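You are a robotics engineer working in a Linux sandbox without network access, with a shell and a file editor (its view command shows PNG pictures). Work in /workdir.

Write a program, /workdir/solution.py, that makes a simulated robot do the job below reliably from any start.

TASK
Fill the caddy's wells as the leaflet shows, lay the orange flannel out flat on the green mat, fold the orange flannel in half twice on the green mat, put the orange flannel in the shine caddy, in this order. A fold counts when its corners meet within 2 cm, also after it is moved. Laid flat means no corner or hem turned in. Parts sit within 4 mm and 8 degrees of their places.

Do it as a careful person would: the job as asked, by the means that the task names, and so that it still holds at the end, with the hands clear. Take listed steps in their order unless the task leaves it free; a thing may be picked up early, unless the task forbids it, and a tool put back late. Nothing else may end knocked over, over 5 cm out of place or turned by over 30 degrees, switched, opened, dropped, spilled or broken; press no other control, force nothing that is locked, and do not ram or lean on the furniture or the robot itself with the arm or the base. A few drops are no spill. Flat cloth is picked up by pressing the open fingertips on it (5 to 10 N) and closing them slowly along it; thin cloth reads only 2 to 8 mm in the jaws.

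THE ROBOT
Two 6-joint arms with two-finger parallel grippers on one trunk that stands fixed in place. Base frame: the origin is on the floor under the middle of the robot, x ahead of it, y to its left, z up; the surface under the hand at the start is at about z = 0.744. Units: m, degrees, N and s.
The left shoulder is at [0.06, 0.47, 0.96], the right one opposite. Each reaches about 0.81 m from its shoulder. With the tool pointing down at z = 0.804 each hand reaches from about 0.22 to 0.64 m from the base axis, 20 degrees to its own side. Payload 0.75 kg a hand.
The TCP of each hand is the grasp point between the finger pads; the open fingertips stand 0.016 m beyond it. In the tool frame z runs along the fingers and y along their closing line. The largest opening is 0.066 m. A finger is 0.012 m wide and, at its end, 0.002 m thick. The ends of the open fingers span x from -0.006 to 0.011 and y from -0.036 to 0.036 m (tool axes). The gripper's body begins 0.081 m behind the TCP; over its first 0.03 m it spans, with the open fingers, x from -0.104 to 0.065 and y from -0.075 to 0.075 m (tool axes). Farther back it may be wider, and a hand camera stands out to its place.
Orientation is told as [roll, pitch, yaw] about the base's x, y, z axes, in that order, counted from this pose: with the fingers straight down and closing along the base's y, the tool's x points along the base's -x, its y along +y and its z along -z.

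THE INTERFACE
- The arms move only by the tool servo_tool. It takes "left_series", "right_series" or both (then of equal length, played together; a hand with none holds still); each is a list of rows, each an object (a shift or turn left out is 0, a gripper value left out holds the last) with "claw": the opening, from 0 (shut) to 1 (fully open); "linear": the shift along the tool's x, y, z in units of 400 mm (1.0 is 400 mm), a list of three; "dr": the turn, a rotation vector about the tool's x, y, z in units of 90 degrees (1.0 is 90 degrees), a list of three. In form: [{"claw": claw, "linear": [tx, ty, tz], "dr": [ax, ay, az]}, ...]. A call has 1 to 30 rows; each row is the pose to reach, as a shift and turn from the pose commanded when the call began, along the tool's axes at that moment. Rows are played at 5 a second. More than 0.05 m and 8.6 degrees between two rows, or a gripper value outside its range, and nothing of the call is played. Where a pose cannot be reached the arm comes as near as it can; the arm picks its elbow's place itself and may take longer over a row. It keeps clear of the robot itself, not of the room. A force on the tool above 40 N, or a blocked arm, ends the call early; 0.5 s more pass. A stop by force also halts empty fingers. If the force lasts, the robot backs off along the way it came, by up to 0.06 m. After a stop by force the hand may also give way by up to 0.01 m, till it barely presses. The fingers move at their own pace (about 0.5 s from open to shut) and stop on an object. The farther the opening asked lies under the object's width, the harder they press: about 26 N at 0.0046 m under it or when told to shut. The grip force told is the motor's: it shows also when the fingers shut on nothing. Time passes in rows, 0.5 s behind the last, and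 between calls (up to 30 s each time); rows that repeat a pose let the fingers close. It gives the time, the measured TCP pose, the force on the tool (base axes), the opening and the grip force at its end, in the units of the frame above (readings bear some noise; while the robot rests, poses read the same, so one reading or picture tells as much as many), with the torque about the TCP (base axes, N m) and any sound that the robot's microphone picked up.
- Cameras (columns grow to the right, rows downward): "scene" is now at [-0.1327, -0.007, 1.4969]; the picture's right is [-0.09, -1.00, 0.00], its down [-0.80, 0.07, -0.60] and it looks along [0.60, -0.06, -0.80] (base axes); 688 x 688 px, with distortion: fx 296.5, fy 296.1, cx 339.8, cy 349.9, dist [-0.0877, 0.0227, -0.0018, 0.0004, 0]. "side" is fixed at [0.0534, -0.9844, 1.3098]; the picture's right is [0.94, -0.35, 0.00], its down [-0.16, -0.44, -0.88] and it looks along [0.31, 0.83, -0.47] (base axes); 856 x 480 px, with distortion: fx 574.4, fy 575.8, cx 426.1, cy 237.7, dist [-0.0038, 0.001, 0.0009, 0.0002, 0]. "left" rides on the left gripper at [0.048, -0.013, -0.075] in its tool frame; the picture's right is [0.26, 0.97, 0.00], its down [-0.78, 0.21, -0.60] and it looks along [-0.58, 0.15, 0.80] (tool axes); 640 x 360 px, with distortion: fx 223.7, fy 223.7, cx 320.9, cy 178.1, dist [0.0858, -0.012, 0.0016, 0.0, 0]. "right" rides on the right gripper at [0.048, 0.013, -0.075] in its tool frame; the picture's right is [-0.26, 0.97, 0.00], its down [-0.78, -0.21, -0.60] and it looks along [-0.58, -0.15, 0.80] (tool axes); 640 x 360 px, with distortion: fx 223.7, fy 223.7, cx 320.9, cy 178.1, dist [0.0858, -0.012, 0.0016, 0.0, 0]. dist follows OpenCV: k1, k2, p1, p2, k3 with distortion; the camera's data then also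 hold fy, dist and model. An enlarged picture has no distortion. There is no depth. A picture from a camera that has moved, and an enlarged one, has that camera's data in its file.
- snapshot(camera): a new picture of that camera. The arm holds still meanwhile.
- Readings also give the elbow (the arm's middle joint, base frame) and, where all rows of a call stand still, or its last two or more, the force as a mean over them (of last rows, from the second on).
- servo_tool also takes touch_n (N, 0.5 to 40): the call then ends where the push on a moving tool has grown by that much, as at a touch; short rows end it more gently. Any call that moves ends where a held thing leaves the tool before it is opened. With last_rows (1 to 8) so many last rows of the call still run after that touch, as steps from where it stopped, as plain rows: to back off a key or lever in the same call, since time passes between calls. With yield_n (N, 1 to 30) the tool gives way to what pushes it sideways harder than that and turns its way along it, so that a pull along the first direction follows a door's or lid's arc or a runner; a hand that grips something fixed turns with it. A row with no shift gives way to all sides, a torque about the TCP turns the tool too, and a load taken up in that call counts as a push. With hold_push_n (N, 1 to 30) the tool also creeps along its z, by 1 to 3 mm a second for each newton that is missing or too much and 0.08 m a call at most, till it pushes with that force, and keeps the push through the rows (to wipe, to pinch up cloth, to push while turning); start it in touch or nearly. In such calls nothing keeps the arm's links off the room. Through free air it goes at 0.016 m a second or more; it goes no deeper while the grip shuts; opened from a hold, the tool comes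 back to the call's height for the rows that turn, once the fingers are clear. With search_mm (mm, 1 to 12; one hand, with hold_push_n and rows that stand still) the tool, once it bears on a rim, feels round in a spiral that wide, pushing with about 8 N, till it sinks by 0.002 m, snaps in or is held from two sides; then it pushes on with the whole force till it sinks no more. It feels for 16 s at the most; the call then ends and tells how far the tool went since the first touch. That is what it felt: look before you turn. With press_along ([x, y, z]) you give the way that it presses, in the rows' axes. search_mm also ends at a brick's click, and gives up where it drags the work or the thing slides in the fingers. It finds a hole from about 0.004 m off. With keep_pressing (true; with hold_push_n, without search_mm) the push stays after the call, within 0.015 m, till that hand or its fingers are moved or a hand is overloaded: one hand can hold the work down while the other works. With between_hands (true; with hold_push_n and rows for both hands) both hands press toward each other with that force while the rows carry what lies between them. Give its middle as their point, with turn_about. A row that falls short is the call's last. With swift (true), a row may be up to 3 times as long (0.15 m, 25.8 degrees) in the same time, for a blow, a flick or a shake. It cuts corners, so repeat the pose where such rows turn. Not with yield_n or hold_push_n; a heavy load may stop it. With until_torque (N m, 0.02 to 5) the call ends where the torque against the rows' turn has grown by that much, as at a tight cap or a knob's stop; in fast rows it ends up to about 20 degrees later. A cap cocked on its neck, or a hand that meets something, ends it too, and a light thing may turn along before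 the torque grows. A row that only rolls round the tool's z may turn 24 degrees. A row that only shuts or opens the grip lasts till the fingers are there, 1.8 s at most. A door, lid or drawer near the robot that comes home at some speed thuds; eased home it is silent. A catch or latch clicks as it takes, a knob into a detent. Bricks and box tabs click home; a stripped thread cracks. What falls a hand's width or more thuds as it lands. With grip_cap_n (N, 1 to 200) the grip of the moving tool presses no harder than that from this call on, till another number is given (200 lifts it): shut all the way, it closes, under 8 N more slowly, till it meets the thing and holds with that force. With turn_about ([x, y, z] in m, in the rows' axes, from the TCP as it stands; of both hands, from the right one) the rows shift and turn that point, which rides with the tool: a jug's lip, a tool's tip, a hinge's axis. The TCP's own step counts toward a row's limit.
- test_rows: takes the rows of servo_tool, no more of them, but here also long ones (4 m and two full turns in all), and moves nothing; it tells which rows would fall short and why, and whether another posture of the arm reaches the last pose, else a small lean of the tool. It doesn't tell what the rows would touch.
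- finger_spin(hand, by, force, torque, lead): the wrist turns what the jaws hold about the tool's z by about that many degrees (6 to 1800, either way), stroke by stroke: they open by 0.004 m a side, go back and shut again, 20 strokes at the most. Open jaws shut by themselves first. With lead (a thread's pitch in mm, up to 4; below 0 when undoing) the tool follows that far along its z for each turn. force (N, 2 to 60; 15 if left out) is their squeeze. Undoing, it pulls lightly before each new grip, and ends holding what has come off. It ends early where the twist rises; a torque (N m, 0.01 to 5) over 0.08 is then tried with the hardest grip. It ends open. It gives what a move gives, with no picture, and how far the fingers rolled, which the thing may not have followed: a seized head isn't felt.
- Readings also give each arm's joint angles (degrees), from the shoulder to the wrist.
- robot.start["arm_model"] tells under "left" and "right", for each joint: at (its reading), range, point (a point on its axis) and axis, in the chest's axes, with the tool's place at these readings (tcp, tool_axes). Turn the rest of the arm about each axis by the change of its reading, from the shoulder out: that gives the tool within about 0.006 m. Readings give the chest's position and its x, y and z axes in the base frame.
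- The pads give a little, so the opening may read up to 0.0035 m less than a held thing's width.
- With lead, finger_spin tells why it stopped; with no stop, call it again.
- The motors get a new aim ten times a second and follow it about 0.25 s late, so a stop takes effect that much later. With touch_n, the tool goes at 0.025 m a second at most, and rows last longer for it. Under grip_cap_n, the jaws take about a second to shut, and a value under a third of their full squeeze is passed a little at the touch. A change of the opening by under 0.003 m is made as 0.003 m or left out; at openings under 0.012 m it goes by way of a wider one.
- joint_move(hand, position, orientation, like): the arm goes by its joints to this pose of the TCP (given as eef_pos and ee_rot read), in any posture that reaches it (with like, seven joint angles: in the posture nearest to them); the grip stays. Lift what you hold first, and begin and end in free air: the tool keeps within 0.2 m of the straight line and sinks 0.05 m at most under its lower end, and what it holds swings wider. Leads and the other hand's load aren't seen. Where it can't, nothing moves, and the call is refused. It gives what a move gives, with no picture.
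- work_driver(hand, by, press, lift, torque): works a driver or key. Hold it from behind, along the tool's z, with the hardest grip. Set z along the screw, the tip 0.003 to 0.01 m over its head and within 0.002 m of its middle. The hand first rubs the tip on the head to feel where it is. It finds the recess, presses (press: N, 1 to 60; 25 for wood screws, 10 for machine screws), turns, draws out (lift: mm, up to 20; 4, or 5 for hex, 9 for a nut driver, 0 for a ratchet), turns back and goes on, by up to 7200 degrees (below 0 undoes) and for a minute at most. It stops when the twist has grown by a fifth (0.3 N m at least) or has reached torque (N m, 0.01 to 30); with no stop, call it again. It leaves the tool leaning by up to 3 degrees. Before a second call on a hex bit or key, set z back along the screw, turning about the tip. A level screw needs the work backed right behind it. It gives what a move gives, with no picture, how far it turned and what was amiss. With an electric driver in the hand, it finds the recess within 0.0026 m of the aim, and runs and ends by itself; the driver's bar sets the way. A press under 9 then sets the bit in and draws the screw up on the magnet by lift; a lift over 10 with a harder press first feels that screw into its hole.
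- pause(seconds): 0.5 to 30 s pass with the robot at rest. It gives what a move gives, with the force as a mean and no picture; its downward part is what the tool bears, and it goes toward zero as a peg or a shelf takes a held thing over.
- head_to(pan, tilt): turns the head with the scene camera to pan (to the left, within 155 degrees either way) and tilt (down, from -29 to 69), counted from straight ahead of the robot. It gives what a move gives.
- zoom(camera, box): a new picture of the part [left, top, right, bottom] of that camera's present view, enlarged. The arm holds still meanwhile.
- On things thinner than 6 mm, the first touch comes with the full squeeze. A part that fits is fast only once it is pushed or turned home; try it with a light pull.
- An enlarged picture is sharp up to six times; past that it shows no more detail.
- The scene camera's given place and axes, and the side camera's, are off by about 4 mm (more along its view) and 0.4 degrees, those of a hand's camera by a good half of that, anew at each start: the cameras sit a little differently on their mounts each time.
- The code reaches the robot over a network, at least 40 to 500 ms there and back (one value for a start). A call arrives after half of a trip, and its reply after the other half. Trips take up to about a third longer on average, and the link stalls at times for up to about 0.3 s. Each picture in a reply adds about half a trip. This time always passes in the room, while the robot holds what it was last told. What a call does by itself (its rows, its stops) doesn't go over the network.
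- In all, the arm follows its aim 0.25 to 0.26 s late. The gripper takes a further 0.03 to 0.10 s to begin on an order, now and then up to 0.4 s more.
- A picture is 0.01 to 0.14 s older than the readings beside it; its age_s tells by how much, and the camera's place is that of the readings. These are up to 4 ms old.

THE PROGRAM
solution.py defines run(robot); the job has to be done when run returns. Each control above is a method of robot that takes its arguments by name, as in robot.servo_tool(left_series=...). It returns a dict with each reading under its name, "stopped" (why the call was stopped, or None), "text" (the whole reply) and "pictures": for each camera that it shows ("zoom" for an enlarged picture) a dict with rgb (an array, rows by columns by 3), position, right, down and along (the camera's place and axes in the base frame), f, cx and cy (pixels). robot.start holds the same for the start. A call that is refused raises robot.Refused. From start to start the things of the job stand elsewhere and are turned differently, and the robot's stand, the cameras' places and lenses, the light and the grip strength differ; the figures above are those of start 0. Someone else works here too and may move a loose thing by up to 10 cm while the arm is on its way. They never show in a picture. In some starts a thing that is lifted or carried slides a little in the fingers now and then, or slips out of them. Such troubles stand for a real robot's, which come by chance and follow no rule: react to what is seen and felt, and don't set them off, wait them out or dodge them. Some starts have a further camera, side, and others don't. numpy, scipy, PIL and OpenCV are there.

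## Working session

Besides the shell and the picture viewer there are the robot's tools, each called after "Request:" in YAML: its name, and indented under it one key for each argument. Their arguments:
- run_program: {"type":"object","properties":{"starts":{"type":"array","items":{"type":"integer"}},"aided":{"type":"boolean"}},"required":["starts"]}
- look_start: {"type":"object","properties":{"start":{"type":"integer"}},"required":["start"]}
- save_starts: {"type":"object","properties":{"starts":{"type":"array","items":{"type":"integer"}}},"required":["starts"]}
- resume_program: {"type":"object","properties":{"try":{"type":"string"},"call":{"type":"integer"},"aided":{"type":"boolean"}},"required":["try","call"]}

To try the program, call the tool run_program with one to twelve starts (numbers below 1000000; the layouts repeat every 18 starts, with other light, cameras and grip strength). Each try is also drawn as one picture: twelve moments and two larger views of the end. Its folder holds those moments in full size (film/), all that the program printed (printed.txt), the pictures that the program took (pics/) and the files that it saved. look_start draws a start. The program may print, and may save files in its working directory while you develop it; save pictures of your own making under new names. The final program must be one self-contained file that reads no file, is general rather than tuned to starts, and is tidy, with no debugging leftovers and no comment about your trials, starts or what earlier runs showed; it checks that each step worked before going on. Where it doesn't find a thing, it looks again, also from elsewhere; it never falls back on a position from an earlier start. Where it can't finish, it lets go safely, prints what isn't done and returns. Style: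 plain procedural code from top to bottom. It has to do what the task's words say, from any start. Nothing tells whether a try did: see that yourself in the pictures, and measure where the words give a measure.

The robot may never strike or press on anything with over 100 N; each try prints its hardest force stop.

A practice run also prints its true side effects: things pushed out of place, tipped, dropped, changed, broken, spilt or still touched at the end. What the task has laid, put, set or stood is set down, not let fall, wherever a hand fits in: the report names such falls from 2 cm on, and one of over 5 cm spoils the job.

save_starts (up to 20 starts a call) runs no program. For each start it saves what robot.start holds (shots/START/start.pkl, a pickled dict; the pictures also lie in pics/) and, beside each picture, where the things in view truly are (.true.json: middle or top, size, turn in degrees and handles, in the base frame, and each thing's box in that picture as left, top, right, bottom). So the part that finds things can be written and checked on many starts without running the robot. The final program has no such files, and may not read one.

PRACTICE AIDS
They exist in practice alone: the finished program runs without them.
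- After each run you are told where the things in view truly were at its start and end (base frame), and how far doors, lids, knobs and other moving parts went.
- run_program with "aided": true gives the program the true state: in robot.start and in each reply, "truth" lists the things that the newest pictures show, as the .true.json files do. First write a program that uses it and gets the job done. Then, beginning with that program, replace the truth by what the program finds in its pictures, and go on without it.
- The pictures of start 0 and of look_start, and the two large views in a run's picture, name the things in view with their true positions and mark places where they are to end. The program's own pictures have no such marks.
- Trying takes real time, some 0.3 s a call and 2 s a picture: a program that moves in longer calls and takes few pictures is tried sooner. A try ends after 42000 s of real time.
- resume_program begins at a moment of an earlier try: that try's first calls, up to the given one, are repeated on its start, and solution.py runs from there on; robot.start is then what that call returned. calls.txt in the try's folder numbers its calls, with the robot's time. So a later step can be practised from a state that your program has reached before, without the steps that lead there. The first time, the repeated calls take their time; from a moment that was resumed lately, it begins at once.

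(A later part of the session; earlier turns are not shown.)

```bash
cd /workdir && cat dev/35_flannel.py dev/40_cloth.py
```

```text
# ---------------------------------------------------------------- seeing the flannel

FLANNEL = 0.27  # the length of its sides
FIRST_STRIPE = 0.06  # how far from a corner the first red stripe crosses each hem
CLOTH_Z = 0.745
CELL = 0.001


def bench_tint(view):
    """How much redder than blue the grey bench looks in a wide view."""
    grid = level_grid(BENCH_LOW, BENCH_HIGH, 0.004, MAT_Z)
    colour = bench_colour(sample(log_colours(view), project(view, grid)))
    return colour[0] - colour[2]


def map_flannel(view, low, high, cell=CELL):
    """Maps of the flannel from above, or None. Its warmth is about 1.3 where it faces the camera, less on folds."""
    grid = level_grid(low, high, cell, CLOTH_Z)
    red, green, blue = np.moveaxis(sample(log_colours(view, 0.6), project(view, grid)), -1, 0)
    warmth = np.where(red > 0, red - blue - state["tint"], 0)
    over_caddy = np.all(np.abs(to_frame(state["caddy"], grid)[..., :2] - [0.008, -0.008]) < CADDY_HALF + 0.012 + cell, -1)
    found = patches(warmth > np.where(over_caddy, 0.9, 0.4), 0.008 / cell ** 2)
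    found = [patch for patch in found if np.mean(warmth[patch] > 0.95) > 0.3]
    if not found:
        return None
    redness = red - green - 0.39 * warmth
    return {"grid": grid, "warmth": warmth, "stripes": redness - np.median(redness[found[0]]), "mask": filled(found[0])}


def outline_of(flannel):
    """The outline as evenly spaced points, anticlockwise from above."""
    rows = max(cv2.findContours(flannel["mask"].astype(np.uint8), cv2.RETR_EXTERNAL, cv2.CHAIN_APPROX_NONE)[0], key=len)
    points = gaussian_filter1d(flannel["grid"][rows[:, 0, 1], rows[:, 0, 0]], 0.8, axis=0, mode="wrap")
    if cv2.contourArea(points[:, :2].astype(np.float32), True) < 0:
        points = points[::-1]
    points = np.r_[points, points[:1]]
    run = np.r_[0, np.cumsum(np.linalg.norm(np.diff(points, axis=0), axis=1))]
    return np.stack([np.interp(np.arange(0, run[-1], CELL), run, points[:, k]) for k in range(3)], -1)


def mapped(flannel, name, points):
    """Values of one of the flannel's maps at points."""
    cells = (np.asarray(points) - flannel["grid"][0, 0])[..., 1::-1] / CELL
    return sample(flannel[name].astype(np.float32), cells)


def fit_line(points):
    """The middle and direction of points along a line, and how far they stray from it."""
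    middle = points.mean(0)
    _, spreads, directions = np.linalg.svd(points - middle, full_matrices=False)
    return middle, directions[0] * np.sign(directions[0] @ (points[-1] - points[0])), spreads[1] / len(points) ** 0.5


def first_stripe(flannel, leg, side):
    """How far along a stretch of the outline the first stripe meets it."""
    inward = side * np.cross(UP, leg[8:] - leg[:-8]) / (8 * CELL)
    redness = np.mean([mapped(flannel, "stripes", leg[4:-4] + inset * inward) for inset in (0.003, 0.005, 0.007)], 0)
    hits = np.flatnonzero((redness > 0.07) & (redness == maximum_filter1d(redness, 9)))
    return (hits[0] + 4) * CELL if len(hits) else math.inf


def find_tips(flannel):
    """The points where the outline juts out, each with its two legs and how much it looks like a flat corner."""
    outline = flannel["outline"]
    bends = sum(np.arctan2(np.cross(outline - np.roll(outline, span, 0), np.roll(outline, -span, 0) - outline)[:, 2],
                           ((outline - np.roll(outline, span, 0)) * (np.roll(outline, -span, 0) - outline)).sum(1))
                for span in (4, 10, 20)) / 3
    tips = []
    for index in np.flatnonzero((bends == maximum_filter1d(bends, 41, mode="wrap")) & (bends > 0.5)):
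        around = np.roll(outline, -index, 0)
        legs = [around[:85], np.r_[around[:1], around[:-85:-1]]]
        lines = [fit_line(leg[3:40]) for leg in legs]
        inward = unit(np.cross(UP, lines[0][1] - lines[1][1]))
        angle = math.acos(np.clip(lines[0][1] @ lines[1][1], -1, 1))
        fan = np.array([around[0] + reach * turn(UP * angle * share) @ inward
                        for reach in np.arange(0.008, 0.04, 0.003) for share in np.linspace(-0.3, 0.3, 7)])
        marks = {"angle": angle, "stray": max(line[2] for line in lines), "spread": mapped(flannel, "warmth", fan).std(),
                 "first": first_stripe(flannel, legs[0], 1), "second": first_stripe(flannel, legs[1], -1)}
        stripes = np.mean([1 / (1 + ((marks[k] - FIRST_STRIPE) / 0.012) ** 2) if marks[k] < 1 else 0.25
                           for k in ("first", "second")])
        shape = 1 / (1 + (((angle - math.pi / 2) / 0.3) ** 2 + (marks["stray"] / 0.001) ** 2
                          + (marks["spread"] / 0.08) ** 2) / 4)
        half = np.clip(angle, 1.4, 2.0) / 2
        tips.append({"point": around[0], "inward": inward, "legs": [turn(UP * sign * half) @ inward for sign in (-1, 1)],
                     "corner": stripes ** 2 * (0.5 + 0.5 * shape) * 0.8 + 0.2 * shape, "marks": marks})
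    return tips


def fit_box(outline):
    """The corners where the four straight sides of an outline meet: far left, near left, near right, far right."""
    yaw = wrapped(math.radians(cv2.minAreaRect(outline[:, :2].astype(np.float32))[2]), math.pi / 2)
    local = to_frame((0, 0, yaw), outline)
    low, high = local.min(0), local.max(0)
    sides = []
    for axis, bound in ((0, high), (1, high), (0, low), (1, low)):
        share = (local[:, 1 - axis] - low[1 - axis]) / (high - low)[1 - axis]
        side = outline[(np.abs(local[:, axis] - bound[axis]) < 0.4 * (high - low)[axis]) & (np.abs(share - 0.5) < 0.36)]
        if len(side) < 10:
            return from_frame((0, 0, yaw), [[high[0], high[1], CLOTH_Z], [low[0], high[1], CLOTH_Z],
                                            [low[0], low[1], CLOTH_Z], [high[0], low[1], CLOTH_Z]])
        dx, dy, x, y = cv2.fitLine(side[:, :2].astype(np.float32) / CELL, cv2.DIST_HUBER, 0, 0.01, 0.01).ravel()
        sides.append(np.cross([x * CELL, y * CELL, 1.0], [dx, dy, 0.0]))
    meets = np.cross(sides, np.roll(sides, -1, 0))
    return np.c_[meets[:, :2] / meets[:, 2:], [CLOTH_Z] * 4]


def describe(flannel):
    flannel["outline"] = outline_of(flannel)
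    flannel["middle"] = flannel["grid"][flannel["mask"]].mean(0)
    flannel["area"] = flannel["mask"].sum() * CELL ** 2
    flannel["tips"] = find_tips(flannel)
    flannel["box"] = box = fit_box(flannel["outline"])
    flannel["sides"] = np.linalg.norm(box - np.roll(box, 1, 0), axis=1)
    flannel["gaps"] = np.linalg.norm(flannel["outline"] - box[:, None], axis=2).min(1)
    return flannel


def look_at_flannel():
    """Finds the flannel in a wide view and maps it from an enlarged one. The hands must be out of the way."""
    for attempt in range(3):
        view = scene_view()
        state["tint"] = bench_tint(view)
        rough = map_flannel(view, BENCH_LOW, BENCH_HIGH, 0.003)
        if rough is not None:
            points = rough["grid"][rough["mask"]]
            low, high = points.min(0) - 0.025, points.max(0) + 0.025
            flannel = map_flannel(scene_zoom(corners_of(np.r_[(low + high)[:2] / 2, 0], (high - low) / 2, CLOTH_Z)),
                                  low, high)
            if flannel is not None:
                return describe(flannel)
    raise Trouble("the flannel was not found")


# ---------------------------------------------------------------- handling cloth

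FINGERTIP = np.array([0.003, 0.0, TIP])  # midway between the ends of the fingers, in tool axes
PINCH_WIDTH = 0.045
# Points that enclose the gripper's body, the housing on its front and the camera on its back, in tool axes.
HAND_HULL = np.array([[x, y, z] for x in (-0.035, 0.035) for y in (-0.075, 0.075) for z in (-0.075, -0.15)]
                     + [[x, y, z] for x, z in ((-0.104, -0.081), (-0.13, -0.11), (-0.11, -0.15), (0.068, -0.06))
                        for y in (-0.028, 0.028)])


def tips_at(point, axes):
    return point - axes @ FINGERTIP, axes


def tips_of(hand):
    position, axes = hand_pose(hand)
    return position + axes @ FINGERTIP


def shifted(pose, shift):
    return pose[0] + shift, pose[1]


def level(vector):
    return unit(at_height(vector, 0.0))


def surface_at(point):
    if np.all(np.abs(to_frame(state["caddy"], point)[:2]) < CADDY_HALF):
        return at_height(point, TRAY_Z)
    return at_height(point, MAT_Z if np.all(np.abs(to_frame(state["mat"], point)[:2]) < MAT_HALF + 0.01) else BENCH_Z)


def is_free(hand, position, axes):
    """Whether a pose is within reach, with a little to spare, and clear of the robot's stand and the leaflet."""
    hull = position + HAND_HULL @ axes.T
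    beyond = to_frame(state["mat"], hull)[:, 0] - MAT_HALF - 0.5 * (hull[:, 2] - BENCH_Z)
    return bool(not np.any((hull[:, 0] < PLATFORM_X + 0.005) & (hull[:, 2] < PLATFORM_Z + 0.005))
                and not np.any((beyond > 0) & (hull[:, 2] < 1.03) & (hull[:, 1] < state["mat"][1] + 0.13))
                and within_reach(hand, position + 0.012 * outward(hand, position) - 0.01 * UP, axes))


def leaning(hand, point, facing, toward, leans):
    """The first free pose with the fingertips at a point, among those that lean toward a direction by these degrees."""
    for lean in leans:
        pose = tips_at(point, tool_axes(facing, math.radians(lean) * toward))
        if is_free(hand, *pose):
            return pose
    return None


def carrying(hand, point, facing, least=0):
    """A free pose with the fingertips at a point, or as near it as there is one, leaning no more than it must."""
    home = at_height(SHOULDER[hand] + 0.35 * heading(-0.7 * SIDE[hand]), max(point[2], 0.9))
    for share in np.linspace(0, 1, 41):
        place = point + share * (home - point)
        pose = (leaning(hand, place, facing, outward(hand, place), range(least, 85, 3))
                or leaning(hand, place, facing, -heading(0), range(3, 31, 3)))
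        if pose is not None:
            return pose
    raise Trouble("a place is out of reach")


def grip_at(hand, point, inward, width=PINCH_WIDTH, slack=60, ways=(1, -1)):
    """A grip that sets one fingertip on a point of the cloth and the other outward of it, or None."""
    best = None
    for offset in sorted(range(-slack, slack + 1, 15), key=abs):
        closing = turn(UP * math.radians(offset)) @ inward
        for way in ways:
            facing = bearing(closing) + way * math.pi / 2
            roll = wrapped(facing - bearing(outward(hand, point)))
            cost = abs(offset) / 60 + (roll / 4) ** 2
            if abs(roll) < 2.7 and (best is None or cost < best["cost"]):
                pose = leaning(hand, surface_at(point) - closing * width / 2, facing, heading(facing),
                               sorted(range(-45, 46, 3), key=abs))
                cost += math.inf if pose is None else (math.acos(min(-pose[1][2, 2], 1.0)) / 0.7) ** 2
                if cost < (math.inf if best is None else best["cost"]):
                    best = {"pose": pose, "point": point, "closing": closing, "way": way, "width": width, "cost": cost}
    return best


def facing_for(grip, closing):
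    """Which way the hand of a grip faces when its jaws close along a direction."""
    return bearing(closing) + grip["way"] * math.pi / 2


def apart(poses):
    """Whether the two hands are clear of each other in these poses."""
    hulls = [poses[hand][0] + HAND_HULL @ poses[hand][1].T for hand in HANDS]
    return any((hulls[0] @ heading(angle)).min() > (hulls[1] @ heading(angle)).max() for angle in np.arange(0, 3.2, 0.2))


def approach(poses, height=0.09):
    """Brings hands from where they are to a height over their poses, keeping well above the bench."""
    paths = {}
    for hand, pose in poses.items():
        above = shifted(pose, height * UP)
        on_way = blend(hand, state["goal"][hand], above, 0.6, True)
        paths[hand] = [(at_height(on_way[0], max(on_way[0][2], 0.93)), on_way[1]), above]
    follow(paths, step=0.045, swing=True)


def holding(hands):
    return [hand for hand in hands if opening(hand) > 0.0006]


def pinch(grips, push=6.0):
    """Presses the open fingertips down and closes them along the cloth, the outer one toward the inner one."""
    set_jaws({hand: grip["width"] for hand, grip in grips.items()})
    approach({hand: grip["pose"] for hand, grip in grips.items()})
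    follow({hand: [shifted(grip["pose"], 0.012 * UP)] for hand, grip in grips.items()}, step=0.025)
    follow({hand: [grip["pose"]] for hand, grip in grips.items()}, step=0.006)
    play({hand: [state["aim"][hand]] * 3 for hand in grips}, hold_push_n=push)
    peek(grips, "push")
    shut = {hand: shifted(grip["pose"], grip["closing"] * grip["width"] / 2) for hand, grip in grips.items()}
    follow({hand: [pose] for hand, pose in shut.items()}, step=0.0025, jaws=0.0, hold_push_n=push)
    peek(grips, "shut")
    set_jaws({hand: 0.0 for hand in grips})
    follow({hand: [shifted(pose, 0.025 * UP + 0.008 * grips[hand]["closing"])] for hand, pose in shut.items()},
           step=0.012)
    set_jaws({hand: 0.0 for hand in grips})
    for hand in grips:
        reset_aim(hand)
    peek(grips, "up")
    return len(holding(grips)) == len(grips)


def lay_off(ways):
    """Opens the jaws at the bench and strokes the held ends flat, each hand moving off in its direction."""
    poses = {hand: state["goal"][hand] for hand in ways}
    follow({hand: [shifted(poses[hand], 0.015 * way + STYLE["rise"] * UP)] for hand, way in ways.items()}, step=0.004, jaws=0.03)
    peek(ways, "opened")
    follow({hand: [shifted(poses[hand], 0.045 * way + (STYLE["rise"] + 0.004) * UP)] for hand, way in ways.items()}, step=0.01)
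    peek(ways, "swept")
    follow({hand: [shifted(poses[hand], 0.045 * way + 0.09 * UP)] for hand, way in ways.items()})


def give_up_grips(grips):
    """Lowers what the hands have just pinched and lets it go."""
    follow({hand: [shifted(grip["pose"], grip["closing"] * grip["width"] / 2 + 0.003 * UP)]
            for hand, grip in grips.items()}, step=0.012)
    lay_off({hand: -grip["closing"] for hand, grip in grips.items()})


# ---------------------------------------------------------------- laying the flannel flat

def work_place():
    """The frame on the mat where the flannel is laid: as near the middle between the arms as the mat allows."""
    wanted = to_frame(state["mat"], [0.40, 0.0, 0.0])
    return np.r_[from_frame(state["mat"], np.clip(wanted, -0.033, 0.033))[:2], state["mat"][2]]


def grip_on_tip(hand, tip):
    depth = STYLE["depth"] if tip["corner"] > 0.3 else 0.036
    return grip_at(hand, tip["point"] + depth * tip["inward"], tip["inward"])


def drag_out(flannel):
    """Lifts the flannel by one end and trails it across the mat, so that it lies long with a corner at the far end."""
    options = [(tip["corner"] - 0.3 * grip["cost"] - 2 * np.linalg.norm(grip["point"] - SHOULDER[hand]), hand, grip)
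               for hand in HANDS for tip in flannel["tips"] for grip in [grip_on_tip(hand, tip)] if grip]
    if not options:
        raise Trouble("the flannel is out of reach")
    _, hand, grip = max(options, key=lambda option: option[0])
    if not pinch({hand: grip}):
        return give_up_grips({hand: grip})
    place, side = work_place(), SIDE[hand]
    end = 0.19 if hand == "left" else 0.13
    points = [at_height(grip["point"], 0.86), at_height(0.6 * grip["point"] + 0.4 * place, 1.06)] + list(from_frame(
        place, [[-0.03, side * (end - back), z] for back, z in ((0.33, 1.10), (0.28, 1.04), (0.15, 0.9), (0.03, 0.78),
                                                                (0.0, MAT_Z + 0.003))]))
    facings = [bearing(outward(hand, point)) for point in points]
    facings[0] = facing_for(grip, grip["closing"])
    follow({hand: [carrying(hand, point, facing) for point, facing in zip(points, facings)]}, swing=True, step=0.04)
    lay_off({hand: side * heading(place[2] + math.pi / 2)})


def best_pair(flannel):
    """Grips for both hands on the two tips that seem most like neighbouring corners, or None."""
    options = {hand: [(tip, grip) for tip in flannel["tips"] for grip in [grip_on_tip(hand, tip)] if grip]
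               for hand in HANDS}
    trailing = work_place()[0] + 0.06
    best, found = -math.inf, None
    for a, left in options["left"]:
        for b, right in options["right"]:
            gap, span = left["point"] - right["point"], np.linalg.norm(a["point"] - b["point"])
            if np.linalg.norm(gap) > 0.14 and gap[1] > -0.02 and apart({"left": left["pose"], "right": right["pose"]}):
                sure = [tip["corner"] + 0.2 * (tip["point"][0] > trailing) for tip in (a, b)]
                score = (sum(sure) + 3 * min(span, FLANNEL) - 0.15 * (left["cost"] + right["cost"])
                         - 15 * max(span - FLANNEL - 0.015, 0) * min(sure))
                if score > best:
                    best, found = score, {"left": dict(left, tip=a), "right": dict(right, tip=b)}
    return found


def span_between_hands():
    return np.linalg.norm(tips_of("left") - tips_of("right"))


def pull_taut():
    """Lets the hands creep apart in turn until the cloth between them holds them back."""
    for hand in HANDS * 2:
        before = span_between_hands()
        away = SIDE[hand] * level(tips_of("left") - tips_of("right"))
        play({hand: [state["aim"][hand]] * 10}, hold_push_n=3, press_along=(state["aim"][hand][1].T @ away).tolist())
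        take_stock(hand)
        reset_aim(hand)
        log("STRETCH", before, span_between_hands(), opening("left"), opening("right"))
        if span_between_hands() < before + 0.018 or span_between_hands() > 0.30:
            break


def spread(grips):
    """Hangs the flannel between both hands and lays it down toward the robot."""
    if not pinch(grips):
        return give_up_grips(grips)
    place, gap = work_place(), grips["left"]["point"] - grips["right"]["point"]
    ahead = unit(np.cross(gap, UP))
    turned_over = sum(grip["tip"]["inward"] @ ahead for grip in grips.values()) < 0
    inward = {hand: heading(place[2] - SIDE[hand] * math.pi / 4) for hand in HANDS}
    facings = {hand: facing_for(grips[hand], -inward[hand] if turned_over else inward[hand]) for hand in HANDS}
    for hand, grip in grips.items():
        first = facing_for(grip, grip["closing"])
        if abs(wrapped(first - bearing(outward(hand, place))) + wrapped(facings[hand] - first)) > 2.6:
            facings[hand] += math.pi
    log("TURNED", turned_over)

    def poses(x, z, half):
        middle = max(0.0, half - 0.16 - to_frame(state["mat"], place)[1])
        for least in range(0, 46, 5):
            both = {hand: carrying(hand, from_frame(place, [x, middle + SIDE[hand] * half, z]), facings[hand], least)
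                    for hand in HANDS}
            if apart(both):
                break
        return both

    def carry(points, half, **options):
        legs = [poses(x, z, half) for x, z in points]
        follow({hand: [leg[hand] for leg in legs] for hand in HANDS}, **options)

    follow({hand: [shifted(state["goal"][hand], 0.08 * UP)] for hand in HANDS})
    carry([(0.0, 1.05)], np.linalg.norm(gap) / 2)
    if min(grip["tip"]["corner"] for grip in grips.values()) < 0.4 or np.linalg.norm(gap) < FLANNEL - 0.06:
        pull_taut()
        half = span_between_hands() / 2 - 0.003
    else:
        half = np.linalg.norm(gap) / 2
    end = 0.02 - FLANNEL / 2
    carry([(end + 0.29, 1.03)], half)
    peek(grips, "hang")
    carry([(end + 0.28, 0.99), (end + 0.20, 0.915), (end + 0.11, 0.835), (end + 0.035, 0.77)], half, step=0.025)
    carry([(end, MAT_Z + 0.002)], half, step=0.012)
    peek(grips, "laid")
    lay_off({hand: -inward[hand] for hand in HANDS})


# ---------------------------------------------------------------- folding

def fold_over(grips, targets, inwards):
    """Carries pinched edges over in an arc to their targets, from which the folded cloth runs inward."""
    paths = {}
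    for hand, grip in grips.items():
        start, end = surface_at(grip["point"]), targets[hand]
        first = facing_for(grip, grip["closing"])
        swing = wrapped(facing_for(grip, -inwards[hand]) - first)
        height = STYLE["apex"] * np.linalg.norm(end - start) / 2
        paths[hand] = [carrying(hand, start + share * (end - start) + rise * height * UP, first + swing * share)
                       for share, rise in ((0.2, 0.52), (0.4, 0.93), (0.5, 1.0), (0.6, 0.93), (0.8, 0.5), (0.93, 0.2),
                                           (1.0, 0.0))]
    follow({hand: path[:3] for hand, path in paths.items()}, step=0.018)
    peek(grips, "apex")
    follow({hand: path[3:] for hand, path in paths.items()}, step=0.015)
    peek(grips, "laid")
    lay_off({hand: -inwards[hand] for hand in grips})


def diagonal(box, corner):
    return unit(unit(box[corner - 1] - box[corner]) + unit(box[(corner + 1) % 4] - box[corner]))


def first_fold(flannel):
    """Brings the far corners onto the near ones."""
    box, depth = flannel["box"], STYLE["depth"]
    pairs = {"left": (0, 1), "right": (3, 2)}
    grips = {hand: grip_at(hand, box[far] + depth * diagonal(box, far), diagonal(box, far))
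             for hand, (far, _) in pairs.items()}
    if not pinch(grips):
        return give_up_grips(grips)
    inwards = {hand: diagonal(box, near) for hand, (_, near) in pairs.items()}
    fold_over(grips, {hand: at_height(box[near] + depth * inwards[hand], MAT_Z + 0.004)
                      for hand, (_, near) in pairs.items()}, inwards)
    return True


def second_fold(flannel):
    """Brings one short end onto the other, with the hand on that side."""
    box, depth = flannel["box"], STYLE["depth2"]
    ends = {"left": (box[0] + box[1]) / 2, "right": (box[2] + box[3]) / 2}
    hand, other = min((HANDS, HANDS[::-1]), key=lambda order: np.linalg.norm(ends[order[1]] - SHOULDER[order[0]]))
    along = unit(ends[other] - ends[hand])
    grips = {hand: grip_at(hand, ends[hand] + depth * along, along)}
    if not pinch(grips):
        return give_up_grips(grips)
    fold_over(grips, {hand: at_height(ends[other] - depth * along, MAT_Z + 0.007)}, {hand: -along})
    return True
```

```bash
cd /workdir && cat dev/dbg.py dev/e7.py dev/e8.py dev/build.sh dev/cache.py dev/resume.py dev/load.py dev/seq.py dev/peeks.py dev/sim.py; ls runs; grep VARIANT runs/01[0-2]*/log.txt
```

```text
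import pickle, time, copy, base64, zlib
CALLS = []
VIEWS = []
MARKS = {}
BASE = [0]
_command = command
def command(name, **arguments):
    try:
        reply = _command(name, **arguments)
    except state["robot"].Refused as e:
        log("REFUSED", name, str(e)[:200]); raise
    if reply.get("truth"):
        state.setdefault("truth", {}).update({t["name"]: t for t in reply["truth"]})
    CALLS.append((name, arguments, {k: v for k, v in reply.items() if k not in ("pictures",)}))
    if reply.get("stopped"): log("STOPPED", name, str(reply["stopped"])[:150])
    return reply
def _keep(f):
    def g(*a, **k):
        v = f(*a, **k); VIEWS.append((len(CALLS), dict({k: x for k, x in v.items() if k != "rgb"}, truth=dict(state.get("truth", {}))))); return v
    return g
hand_view, scene_zoom, scene_view = _keep(hand_view), _keep(scene_zoom), _keep(scene_view)
def log(*a):
    with np.printoptions(precision=4, suppress=True, linewidth=250), open("log.txt", "a") as f:
        print(BASE[0] + len(CALLS), "t%.0f" % state["readings"]["clock"], *a, file=f)
def thing(name):
    return state.get("truth", {}).get(name) or [t for t in state["robot"].start["truth"] if t["name"] == name][0]
def show(hand, tag=""):
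    p, R = hand_pose(hand); g, G = state["goal"][hand]; r = state["readings"]
    log(tag, hand, p, "miss", np.round((p - g) * 1000, 1), np.round(np.degrees(turn_between(G, R)), 1), "F", r[hand + "_wrist_force"], "w", r[hand + "_grip_width"], r[hand + "_finger_force"])
def _plain():
    s = {k: v for k, v in state.items() if k not in ("robot", "lens", "readings")}
    s["lens"] = dict({k: v for k, v in state["lens"].items() if k not in ("rgb", "colours")}, shape=state["lens"]["rgb"].shape)
    s["readings"] = {k: v for k, v in state["readings"].items() if k not in ("pictures", "text", "truth")}
    return copy.deepcopy(s)
def mark(name):
    MARKS[name] = (BASE[0] + len(CALLS), _plain()); log("MARK", name); dump()
def restore(robot):
    n, s = pickle.loads(zlib.decompress(base64.b64decode(SAVED)))
    BASE[0] = n; state.update(s); state["robot"] = robot
    state["lens"]["rgb"] = np.zeros(state["lens"]["shape"], np.uint8)
    log("RESTORED", robot.start.get("clock"))
def dump():
    pickle.dump((CALLS, VIEWS, _plain()), open("log.pkl", "wb")); pickle.dump(MARKS, open("marks.pkl", "wb"))
def guarded(f):
    def run(robot):
        try:
            f(robot)
        except Exception:
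            import traceback
            log(traceback.format_exc()); print(traceback.format_exc()[-400:])
        dump()
    return run
def prepare(robot):
    begin(robot)
    key = tuple(round(float(v), 2) for v in (state["lens"]["f"], state["lens"]["cx"]))
    known = [v for k, v in pickle.loads(zlib.decompress(base64.b64decode(CACHE))).items() if k[-2:] == key]
    park(HANDS)
    if known:
        state.update(known[0])
        for hand in HANDS: state["goal"][hand] = hand_pose(hand)
        log("cached calibration")
    else:
        survey()
        for hand in HANDS:
            calibrate(hand); park([hand])
        mark("calibrated")
def cloth(tag=""):
    t = thing("orange flannel"); c = np.array(t["own_corners"])
    log("CLOTH", tag, t["lies_open"], t["own_corners"], "top", t["top_z"], "sides", np.linalg.norm(c - np.roll(c, 1, 0), axis=1))
    return c + np.r_[state["mat"][:2] - thing("green mat")["top"][:2], 0]
def look(tag, centre=None, r=0.22):
    m = state["mat"] if centre is None else centre
    scene_zoom(corners_of([m[0], m[1], 0], (r, r), MAT_Z if centre is None else centre[2]))
    return cloth(tag)
STYLE = {"depth": 0.028, "depth2": 0.025, "rise": 0.002, "apex": 0.8}
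PEEK = set()
def peek(hands, tag):
    for hand in hands:
        if tag in ("push", "shut", "up", "laid", "opened", "swept"):
            r = state["readings"]; g = state["goal"][hand]
            log("  ", tag, hand, tips_of(hand), "miss", np.round((hand_pose(hand)[0] - g[0]) * 1000, 1), "lean %.0f" % math.degrees(math.acos(min(-g[1][2, 2], 1))), "Fz", r[hand + "_wrist_force"][2], "w", r[hand + "_grip_width"], r[hand + "_finger_force"])
        if tag in PEEK and tag not in ("hang", "apex"): hand_view(hand, (200, 110, 440, 270)); VIEWS[-1][1]["tag"] = tag + " " + hand
    if tag in PEEK and tag in ("hang", "apex"):
        m = np.mean([tips_of(h) for h in hands], 0) - (0.1 if tag == "hang" else 0.05) * UP
        scene_zoom(corners_of([m[0], m[1], 0], (0.2, 0.2), m[2])); VIEWS[-1][1]["tag"] = tag; cloth(tag)

def seen(tag):
    f = look_at_flannel(); VIEWS[-1][1]["tag"] = tag
    c = cloth("%s area %.3f sides %s gaps %s" % (tag, f["area"] / FLANNEL ** 2, np.round(f["sides"] * 1000), np.round(f["gaps"] * 1000))); mark(tag)
    return f, c

@guarded
def run(robot):
    prepare(robot)
    rng = np.random.default_rng(int(state["lens"]["f"] * 100))
    for k in range(8):
        flannel, c = seen("look%d" % k)
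        STYLE.update(depth=rng.choice([0.022, 0.03, 0.038]), rise=rng.choice([0.0, 0.005]), apex=rng.choice([0.7, 0.9]), depth2=rng.choice([0.02, 0.03]))
        log("STYLE", STYLE)
        PEEK.clear()
        if flannel["area"] > 0.7 * FLANNEL ** 2: PEEK.update(["up", "laid", "swept", "apex"])
        if thing("orange flannel")["lies_open"] > 0.95 and flannel["gaps"].max() < 0.012:
            ok = first_fold(flannel); park(HANDS)
            flannel, c = seen("fold1")
            if ok:
                second_fold(flannel); park(HANDS); seen("fold2")
            break
        if k == 7 or state["readings"]["clock"] > 330: break
        pair = best_pair(flannel) if k else None
        if pair is None: drag_out(flannel)
        else:
            log("PAIR", [(np.round(g["tip"]["point"][:2], 3), round(g["tip"]["corner"], 2), round(float(np.linalg.norm(c[:, :2] - g["tip"]["point"][:2], axis=1).min()), 3), round(g["cost"], 2)) for g in pair.values()])
            spread(pair)
        park(HANDS)

import os
def seen(tag):
    f = look_at_flannel(); VIEWS[-1][1]["tag"] = tag
    c = cloth("%s area %.3f sides %s gaps %s" % (tag, f["area"] / FLANNEL ** 2, np.round(f["sides"] * 1000), np.round(f["gaps"] * 1000))); mark(tag)
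    return f, c

def near_look(tag, point, r=0.05):
    scene_zoom(corners_of([point[0], point[1], 0], (r, r), point[2])); VIEWS[-1][1]["tag"] = tag

def pinch2(grips, push=5.0, cap=200):
    set_jaws({hand: grip["width"] for hand, grip in grips.items()}, grip_cap_n=cap)
    approach({hand: grip["pose"] for hand, grip in grips.items()})
    follow({hand: [shifted(grip["pose"], 0.012 * UP)] for hand, grip in grips.items()}, step=0.025)
    follow({hand: [grip["pose"]] for hand, grip in grips.items()}, step=0.006)
    play({hand: [state["aim"][hand]] * 3 for hand in grips}, hold_push_n=push)
    peek(grips, "push")
    follow({hand: [shifted(grip["pose"], 0.004 * grip["closing"])] for hand, grip in grips.items()}, step=0.0005, jaws=0.0, hold_push_n=push)
    peek(grips, "shut")
    follow({hand: [shifted(grip["pose"], 0.025 * UP + 0.02 * grip["closing"])] for hand, grip in grips.items()}, step=0.012)
    set_jaws({hand: 0.0 for hand in grips})
    for hand in grips:
        reset_aim(hand)
    peek(grips, "up")
    return len(holding(grips)) == len(grips)

def try_fold(flannel, V):
    box = flannel["box"]; pairs = {"left": (0, 1, 3), "right": (3, 2, 0)}; grips = {}; inwards = {}; offs = {}
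    for hand, (far, near, other) in pairs.items():
        v = V[hand]; s, a = unit(box[near] - box[far]), unit(box[other] - box[far])
        c = unit(v["c"][0] * s + v["c"][1] * a); offs[hand] = v["L"] * (-v["c"][0] * s + v["c"][1] * a) / np.hypot(*v["c"]) + v["e"] * a
        grips[hand] = grip_at(hand, box[far] + v["L"] * c + v["e"] * a, c, v["w"], ways=(-int(SIDE[hand]),) if v["c"][1] == 0 else (1, -1))
        inwards[hand] = unit(-v["c"][0] * s + v["c"][1] * a)
    log("GRIPS", [(g["closing"], g["cost"]) for g in grips.values()])
    PEEK.update(["up", "opened"])
    pinch2(grips, cap=V["cap"])
    c = cloth("lifted")
    paths = {}
    for hand, grip in grips.items():
        near = c[np.argmin(np.linalg.norm(c - box[pairs[hand][1]], axis=1))]
        start, end = surface_at(grip["point"]), at_height(near + offs[hand] - V[hand].get("over", 0) * inwards[hand], MAT_Z + V[hand]["z"])
        first = facing_for(grip, grip["closing"]); swing = wrapped(facing_for(grip, -inwards[hand]) - first)
        height = V["apex"] * np.linalg.norm(end - start) / 2
        paths[hand] = []
        for share, rise in ((0.2, 0.52), (0.4, 0.93), (0.5, 1.0), (0.6, 0.93), (0.8, 0.5), (0.93, 0.2), (1.0, 0.0)):
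            point = start + share * (end - start) + rise * height * UP
            tilt = int(V[hand]["tilt"] * np.clip(share * 2.5 - 1, 0, 1))
            pose = leaning(hand, point, first + swing * share, inwards[hand], range(tilt, 0, -3)) if tilt else None
            paths[hand].append(pose or carrying(hand, point, first + swing * share))
    follow({hand: path[:3] for hand, path in paths.items()}, step=0.018)
    follow({hand: path[3:] for hand, path in paths.items()}, step=0.015)
    peek(grips, "laid"); cloth("laid")
    poses = {hand: state["goal"][hand] for hand in HANDS}
    follow({hand: [shifted(poses[hand], -V[hand]["open"] / 2 * inwards[hand])] for hand in HANDS}, step=0.004, jaws=V["left"]["open"])
    peek(grips, "opened"); cloth("opened")
    follow({hand: [shifted(poses[hand], -(V[hand]["open"] / 2 + 0.04) * inwards[hand] + V[hand]["rise"] * UP)] for hand in HANDS}, step=0.01)
    peek(grips, "swept"); cloth("swept")
    follow({hand: [shifted(state["goal"][hand], 0.09 * UP)] for hand in HANDS})
    park(HANDS)
    f, c = seen("fold1")

@guarded
def run(robot):
    restore(robot)
    flannel, c = seen("look")
    k = os.urandom(1)[0]
    log("VARIANT", k, time.time(), VARIANTS[k % len(VARIANTS)])
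    try_fold(flannel, VARIANTS[k % len(VARIANTS)])
#!/bin/bash
# build.sh exp.py -> dev build with logging; build.sh -> final
cd /workdir
if [ -n "$1" ]; then cat dev/[1-8][0-9]_*.py dev/dbg.py "$@" > solution.py; else cat dev/[1-9][0-9]_*.py > solution.py; fi
python3 -m py_compile solution.py && wc -l solution.py; date
import glob, pickle, base64, zlib, sys
out = {}
for f in sorted(glob.glob('/workdir/runs/*/marks.pkl')):
    m = pickle.load(open(f, 'rb')).get('calibrated')
    if m and (len(sys.argv) < 2 or f.split('/')[-2].split('start')[-1] in sys.argv[1:]):
        s = m[1]
        out[tuple(round(float(v), 3) for v in s['mount']['left'][0]) + tuple(round(float(v), 2) for v in (s['lens']['f'], s['lens']['cx']))] = {k: s[k] for k in ('errors', 'mat', 'caddy', 'scene errors')}
open('/workdir/dev/_cache.py', 'w').write('\nCACHE = %r\n' % base64.b64encode(zlib.compress(pickle.dumps(out))))
print(len(out), list(out)[:3])
import sys, pickle, base64, zlib
m = pickle.load(open(sys.argv[1] + '/marks.pkl', 'rb'))[sys.argv[2]]
open('/workdir/dev/_state.py', 'w').write('\nSAVED = %r\n' % base64.b64encode(zlib.compress(pickle.dumps(m))))
print('call', m[0], 'clock', m[1]['readings']['clock'])
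import glob, pickle, json, os, sys
for _f in sorted(glob.glob('/workdir/dev/[1-8][0-9]_*.py')): exec(compile(open(_f).read(), _f, 'exec'))
from PIL import Image
np.set_printoptions(precision=4, suppress=True, linewidth=220)
def saveim(p, a): Image.fromarray(np.clip(a, 0, 255).astype(np.uint8)).save(p)
def load_run(run):
    """calls, views (with rgb, 'call', 'file'), state"""
    calls, views, st = pickle.load(open(run + '/log.pkl', 'rb'))
    fs = [f for f in sorted(glob.glob(run + '/pics/*.png'), key=lambda f: int(os.path.basename(f).split('_')[0])) if not os.path.basename(f).startswith('000')]
    out = []; fs = fs[len(fs) - len(views):]
    for (k, v), f in zip(views, fs):
        v = dict(v); v['rgb'] = np.array(Image.open(f).convert('RGB')); v['call'] = k; v['file'] = f; v.pop('colours', None); out.append(v)
    assert len(fs) == len(views), (len(fs), len(views))
    return calls, out, st
def truth_of(start):
    return {t['name']: t for t in json.load(open(f'/workdir/shots/{start % 18}/pics/000_scene.true.json'))['things']}
def num(run): return int(run.rstrip('/').split('start')[-1])
def tool_view(v):
    return placed(v, v['mount'][0], v['mount'][1])
def replay_aims(calls):
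    """commanded pose per hand after each call (valid while no stops)"""
    aim={}; out=[]
    for name,args,rep in calls:
        if name=='joint_move':
            aim[args['hand']]=(np.array(args['position']),Rotation.from_euler('xyz',args['orientation'],degrees=True).as_matrix()@FINGERS_DOWN)
        if name=='servo_tool':
            for h in HANDS:
                if h+'_series' in args and h in aim:
                    r=args[h+'_series'][-1]; p,R=aim[h]
                    aim[h]=(p+R@np.array(r.get('linear',[0,0,0]))*.4, R@turn(np.array(r.get('dr',[0,0,0]))*math.pi/2))
                    if rep['stopped'] or 'hold_push_n' in args: aim.pop(h)
        out.append(dict(aim))
    return out
def rep_pose(rep,h):
    return np.array(rep[h+'_eef_pos']),Rotation.from_euler('xyz',rep[h+'_ee_rot'],degrees=True).as_matrix()@FINGERS_DOWN
def jac(h,q):
    p,R=pose_of(h,q); J=np.zeros((6,6))
    for i in range(6):
        p2,R2=pose_of(h,q+np.eye(6)[i]*1e-5); J[:3,i]=(p2-p)/1e-5; J[3:,i]=turn_between(R,R2)/1e-5
    return J
# seq.py size runs... : one row per run with the top views of each look
exec(open('dev/tips.py').read().split("if __name__")[0])
size=int(sys.argv[1]); rows=[]
for run in sys.argv[2:]:
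    calls,views,st=load_run(run); state.update(st); ims=[]
    off=np.r_[st['mat'][:2]-truth_of(num(run))['green mat']['top'][:2],0]
    for v in views:
        if not v.get('tag','').startswith(('look','fold')): continue
        t=v['truth']['orange flannel']; m=np.array(t['centre']); f=map_flannel(v,m-.25,m+.25)
        if f is None: ims.append(np.zeros((size,size,3),np.uint8)); continue
        describe(f); f['true']=np.array(t['own_corners'])+off; f['view']=v; f['open']=t['lies_open']; ims.append(draw(f,size))
    rows.append(ims)
n=max(len(r) for r in rows)
saveim('pics/m.png',np.vstack([np.hstack(r+[np.zeros((size,size,3),np.uint8)]*(n-len(r))) for r in rows]))
# peeks.py cols width tags(comma) run:from-to ... : montage of tagged views
exec(open('dev/load.py').read())
cols,w,tags=int(sys.argv[1]),int(sys.argv[2]),sys.argv[3].split(','); ims=[]
for a in sys.argv[4:]:
    run,_,rng=a.partition(':'); lo,hi=map(int,rng.split('-')) if rng else (0,1e9)
    calls,views,st=load_run(run)
    for v in views:
        n=int(os.path.basename(v['file']).split('_')[0])
        if lo<=n<=hi and v.get('tag','').startswith(tuple(tags)):
            im=v['rgb']; h=int(w*im.shape[0]/im.shape[1]); im=cv2.resize(im,(w,h),interpolation=cv2.INTER_AREA)
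            cv2.putText(im,'%d:%d %s'%(num(run),n,v['tag']),(2,12),0,.42,(255,255,0),1,cv2.LINE_AA); ims.append(im)
rows=[ims[i:i+cols] for i in range(0,len(ims),cols)]; out=[]
for r in rows:
    h=max(i.shape[0] for i in r); row=np.zeros((h,w*cols,3),np.uint8)
    for j,i in enumerate(r): row[:i.shape[0],j*w:j*w+w]=i
    out.append(row)
saveim('pics/m.png',np.vstack(out))
# kinematic dry run of the cloth code on recorded flannels
exec(open('dev/tips.py').read().split("if __name__")[0])
import time
STYLE = {"depth": 0.028, "depth2": 0.025, "rise": 0.002, "apex": 0.8}
def log(*a): pass
def peek(*a): pass
TRACE=[]
def play(aims, claws=None, **o):
    for h,p in aims.items():
        for pose in p:
            q=joints_of(h,*pose); TRACE.append((h,q,pose))
        state['aim'][h]=p[-1]
    return {'stopped':None}
def hand_pose(h): return state['goal'][h]
def opening(h): return 0.002
def reset_aim(h): pass
def take_stock(h): pass
for run in sys.argv[1:]:
    for f in flannels(run):
        park(HANDS); TRACE.clear(); t=time.time()
        pair=best_pair(f); t1=time.time()-t
        if pair is None or abs(f['middle'][1]-state['mat'][1])>.2: drag_out(f); w='drag'
        else: spread(pair); w='spread'
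        park(HANDS)
        out=[]
        for h in HANDS:
            q=np.array([x[1] for x in TRACE if x[0]==h]); out.append((np.degrees(np.abs(np.diff(q,axis=0)).max(0)).round(),np.degrees(q[:,5].min()).round(),np.degrees(q[:,5].max()).round(), int(((q<JOINT_LOW-.06)|(q>JOINT_HIGH+.06)).any(1).sum())))
        print(run[-7:],w,'%.1f %.1f'%(t1,time.time()-t),len(TRACE),out, f['sides'].round(3), f['gaps'].round(3))
002_start0
003_start15
003_start6
003_start8
004_start6
005_start10
005_start14
005_start18
005_start23
005_start34
005_start4
006_start16
006_start3
006_start5
006_start7
007_start16
007_start3
007_start5
007_start7
008_start1
008_start12
008_start14
008_start16
008_start3
008_start5
008_start7
008_start9
009_start0
009_start1
009_start11
009_start12
009_start14
009_start16
009_start3
009_start5
009_start7
009_start9
010_start12
011_start12
012_start12
runs/011_start12/log.txt:51 t100 VARIANT 15 1798817135.022425 {'cap': 200, 'apex': 0.8, 'left': {'c': (1, 0), 'L': 0.028, 'e': 0.04, 'w': 0.04, 'z': 0.006, 'tilt': 0, 'open': 0.02, 'rise': 0.002}, 'right': {'c': (1, 0), 'L': 0.02, 'e': 0.04, 'w': 0.032, 'z': 0.006, 'tilt': 0, 'open': 0.02, 'rise': 0.002}}
runs/012_start12/log.txt:51 t100 VARIANT 161 1798817322.7305477 {'cap': 8, 'apex': 0.8, 'left': {'c': (1, 0), 'L': 0.028, 'e': 0.055, 'w': 0.04, 'z': 0.006, 'tilt': 0, 'open': 0.02, 'rise': 0.002}, 'right': {'c': (1, 0), 'L': 0.028, 'e': 0.04, 'w': 0.04, 'z': 0.02, 'tilt': 0, 'open': 0.02, 'rise': -0.012, 'over': 0.012}}
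```

View /workdir/start0/pics/000_scene.png

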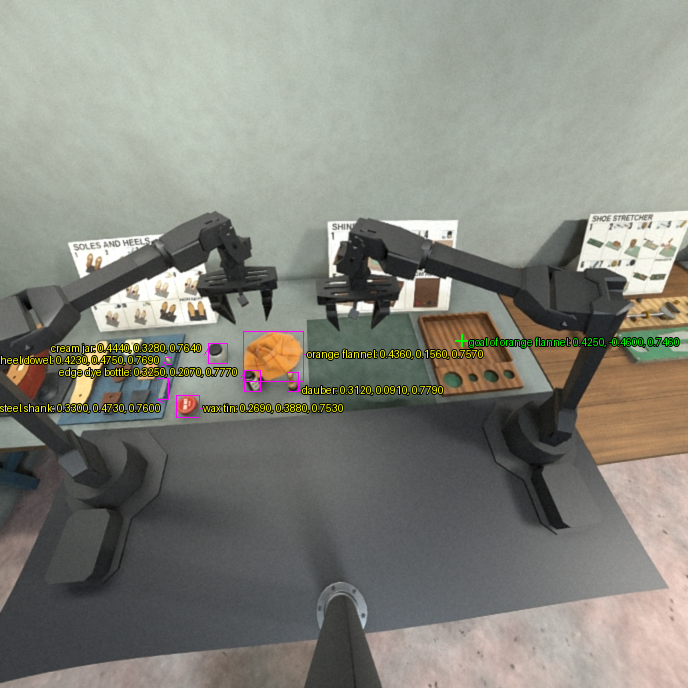

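```bash
cd /workdir && cat dev/tips.py; python3 dev/seq.py 200 runs/009_start{0,1,3,5,7,9,11,12,14,16}; cat shots/0/pics/000_scene.true.json | head -c 5000
```

```text
# tips.py runs... : draws the tips found in the zooms of runs
exec(open('dev/load.py').read())
def flannels(run):
    calls,views,st=load_run(run); state.update(st); out=[]
    wide=[v for v in views if not v.get('hand') and 'dist' in v]
    if wide: state['tint']=bench_tint(wide[0])
    for v in views:
        if v.get('hand') or 'dist' in v or 'orange flannel' not in v.get('truth',{}): continue
        t=v['truth']['orange flannel']
        if t['top_z']>0.82: continue
        c=np.array(t['own_corners'])+np.r_[st['mat'][:2]-truth_of(num(run))['green mat']['top'][:2],0]
        if np.abs(project(v,np.array(t['centre']))-344).max()>200: continue
        m=np.array(t['centre']); f=map_flannel(v,m-.23,m+.23)
        if f is None: continue
        describe(f); f['true']=c; f['view']=v; f['open']=t['lies_open']; out.append(f)
    return out
def draw(f,size=400):
    lo,hi=f['outline'].min(0),f['outline'].max(0); m=(lo+hi)/2; r=max((hi-lo).max()/2+.02,.17)
    g=level_grid(m-r,m+r,2*r/size,CLOTH_Z)[:size,:size][::-1,::-1]
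    im=np.ascontiguousarray(sample(f['view']['rgb'],project(f['view'],g)))
    P=lambda p:(int((m[1]+r-p[1])/(2*r)*size),int((m[0]+r-p[0])/(2*r)*size))
    for c in f['true']: cv2.circle(im,P(c),7,(0,255,255),1)
    for t in f['tips']:
        cv2.line(im,P(t['point']),P(t['point']+.02*t['inward']),(0,0,255),1)
        cv2.putText(im,'%d'%(100*t['corner']),P(t['point']-.012*t['inward']+[0,.008,0]),0,.42,(255,255,255),1,cv2.LINE_AA)
    cv2.putText(im,'%d:%s %.2f a%.2f'%(num(f['view']['file'].split('/')[1]),f['view']['file'].split('/')[-1][:3],f['open'],f['area']/FLANNEL**2),(2,12),0,.42,(255,255,0),1,cv2.LINE_AA)
    return im
def grid_of(ims,cols):
    ims=ims+[ims[0]*0]*(-len(ims)%cols); return np.vstack([np.hstack(ims[i:i+cols]) for i in range(0,len(ims),cols)])
if __name__=='__main__' and len(sys.argv)>1:
    fs=[f for run in sys.argv[1:] for f in flannels(run)]
    saveim('pics/m.png',grid_of([draw(f,320) for f in fs],5))
{"time_s": 0.0, "things": [{"name": "wax tin", "centre": [0.269, 0.388, 0.753], "size": [0.056, 0.056, 0.027], "yaw": 8.0, "tilt": 0, "foot_top_z": [0.74, 0.767], "box": [176, 395, 199, 417]}, {"name": "dauber", "centre": [0.312, 0.091, 0.779], "size": [0.028, 0.028, 0.078], "yaw": -24.0, "tilt": 0, "foot_top_z": [0.74, 0.818], "box": [287, 372, 298, 391]}, {"name": "cream jar", "centre": [0.444, 0.328, 0.764], "size": [0.044, 0.044, 0.048], "yaw": 154.0, "tilt": 0, "foot_top_z": [0.74, 0.788], "box": [208, 343, 227, 363]}, {"name": "edge dye bottle", "centre": [0.325, 0.207, 0.777], "size": [0.033, 0.033, 0.075], "yaw": -17.0, "tilt": 0, "foot_top_z": [0.74, 0.815], "box": [244, 370, 260, 391]}, {"name": "orange flannel", "centre": [0.436, 0.156, 0.757], "corners": [[0.343, 0.207, 0.759], [0.437, 0.058, 0.741], [0.505, 0.1, 0.753], [0.442, 0.235,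 0.774]], "top_z": 0.786, "own_corners": [[0.471, 0.136, 0.741], [0.437, 0.058, 0.741], [0.481, 0.072, 0.742], [0.361, 0.2, 0.741]], "lies_open": 0.32, "box": [243, 331, 303, 381]}, {"name": "green mat", "top": [0.395, -0.135, 0.744], "size": [0.36, 0.36], "yaw": -90.0}, {"name": "caddy", "top": [0.425, -0.46, 0.746], "size": [0.23, 0.195], "yaw": -90.0}, {"name": "steel shank", "centre": [0.33, 0.473, 0.76], "size": [0.067, 0.015, 0.004], "yaw": 0.0, "tilt": 0, "foot_top_z": [0.758, 0.761], "box": [157, 378, 168, 399]}, {"name": "heel dowel", "centre": [0.423, 0.475, 0.769], "size": [0.008, 0.008, 0.04], "yaw": 0.0, "tilt": 0, "foot_top_z": [0.749, 0.789], "box": [165, 357, 171, 364]}]}
```

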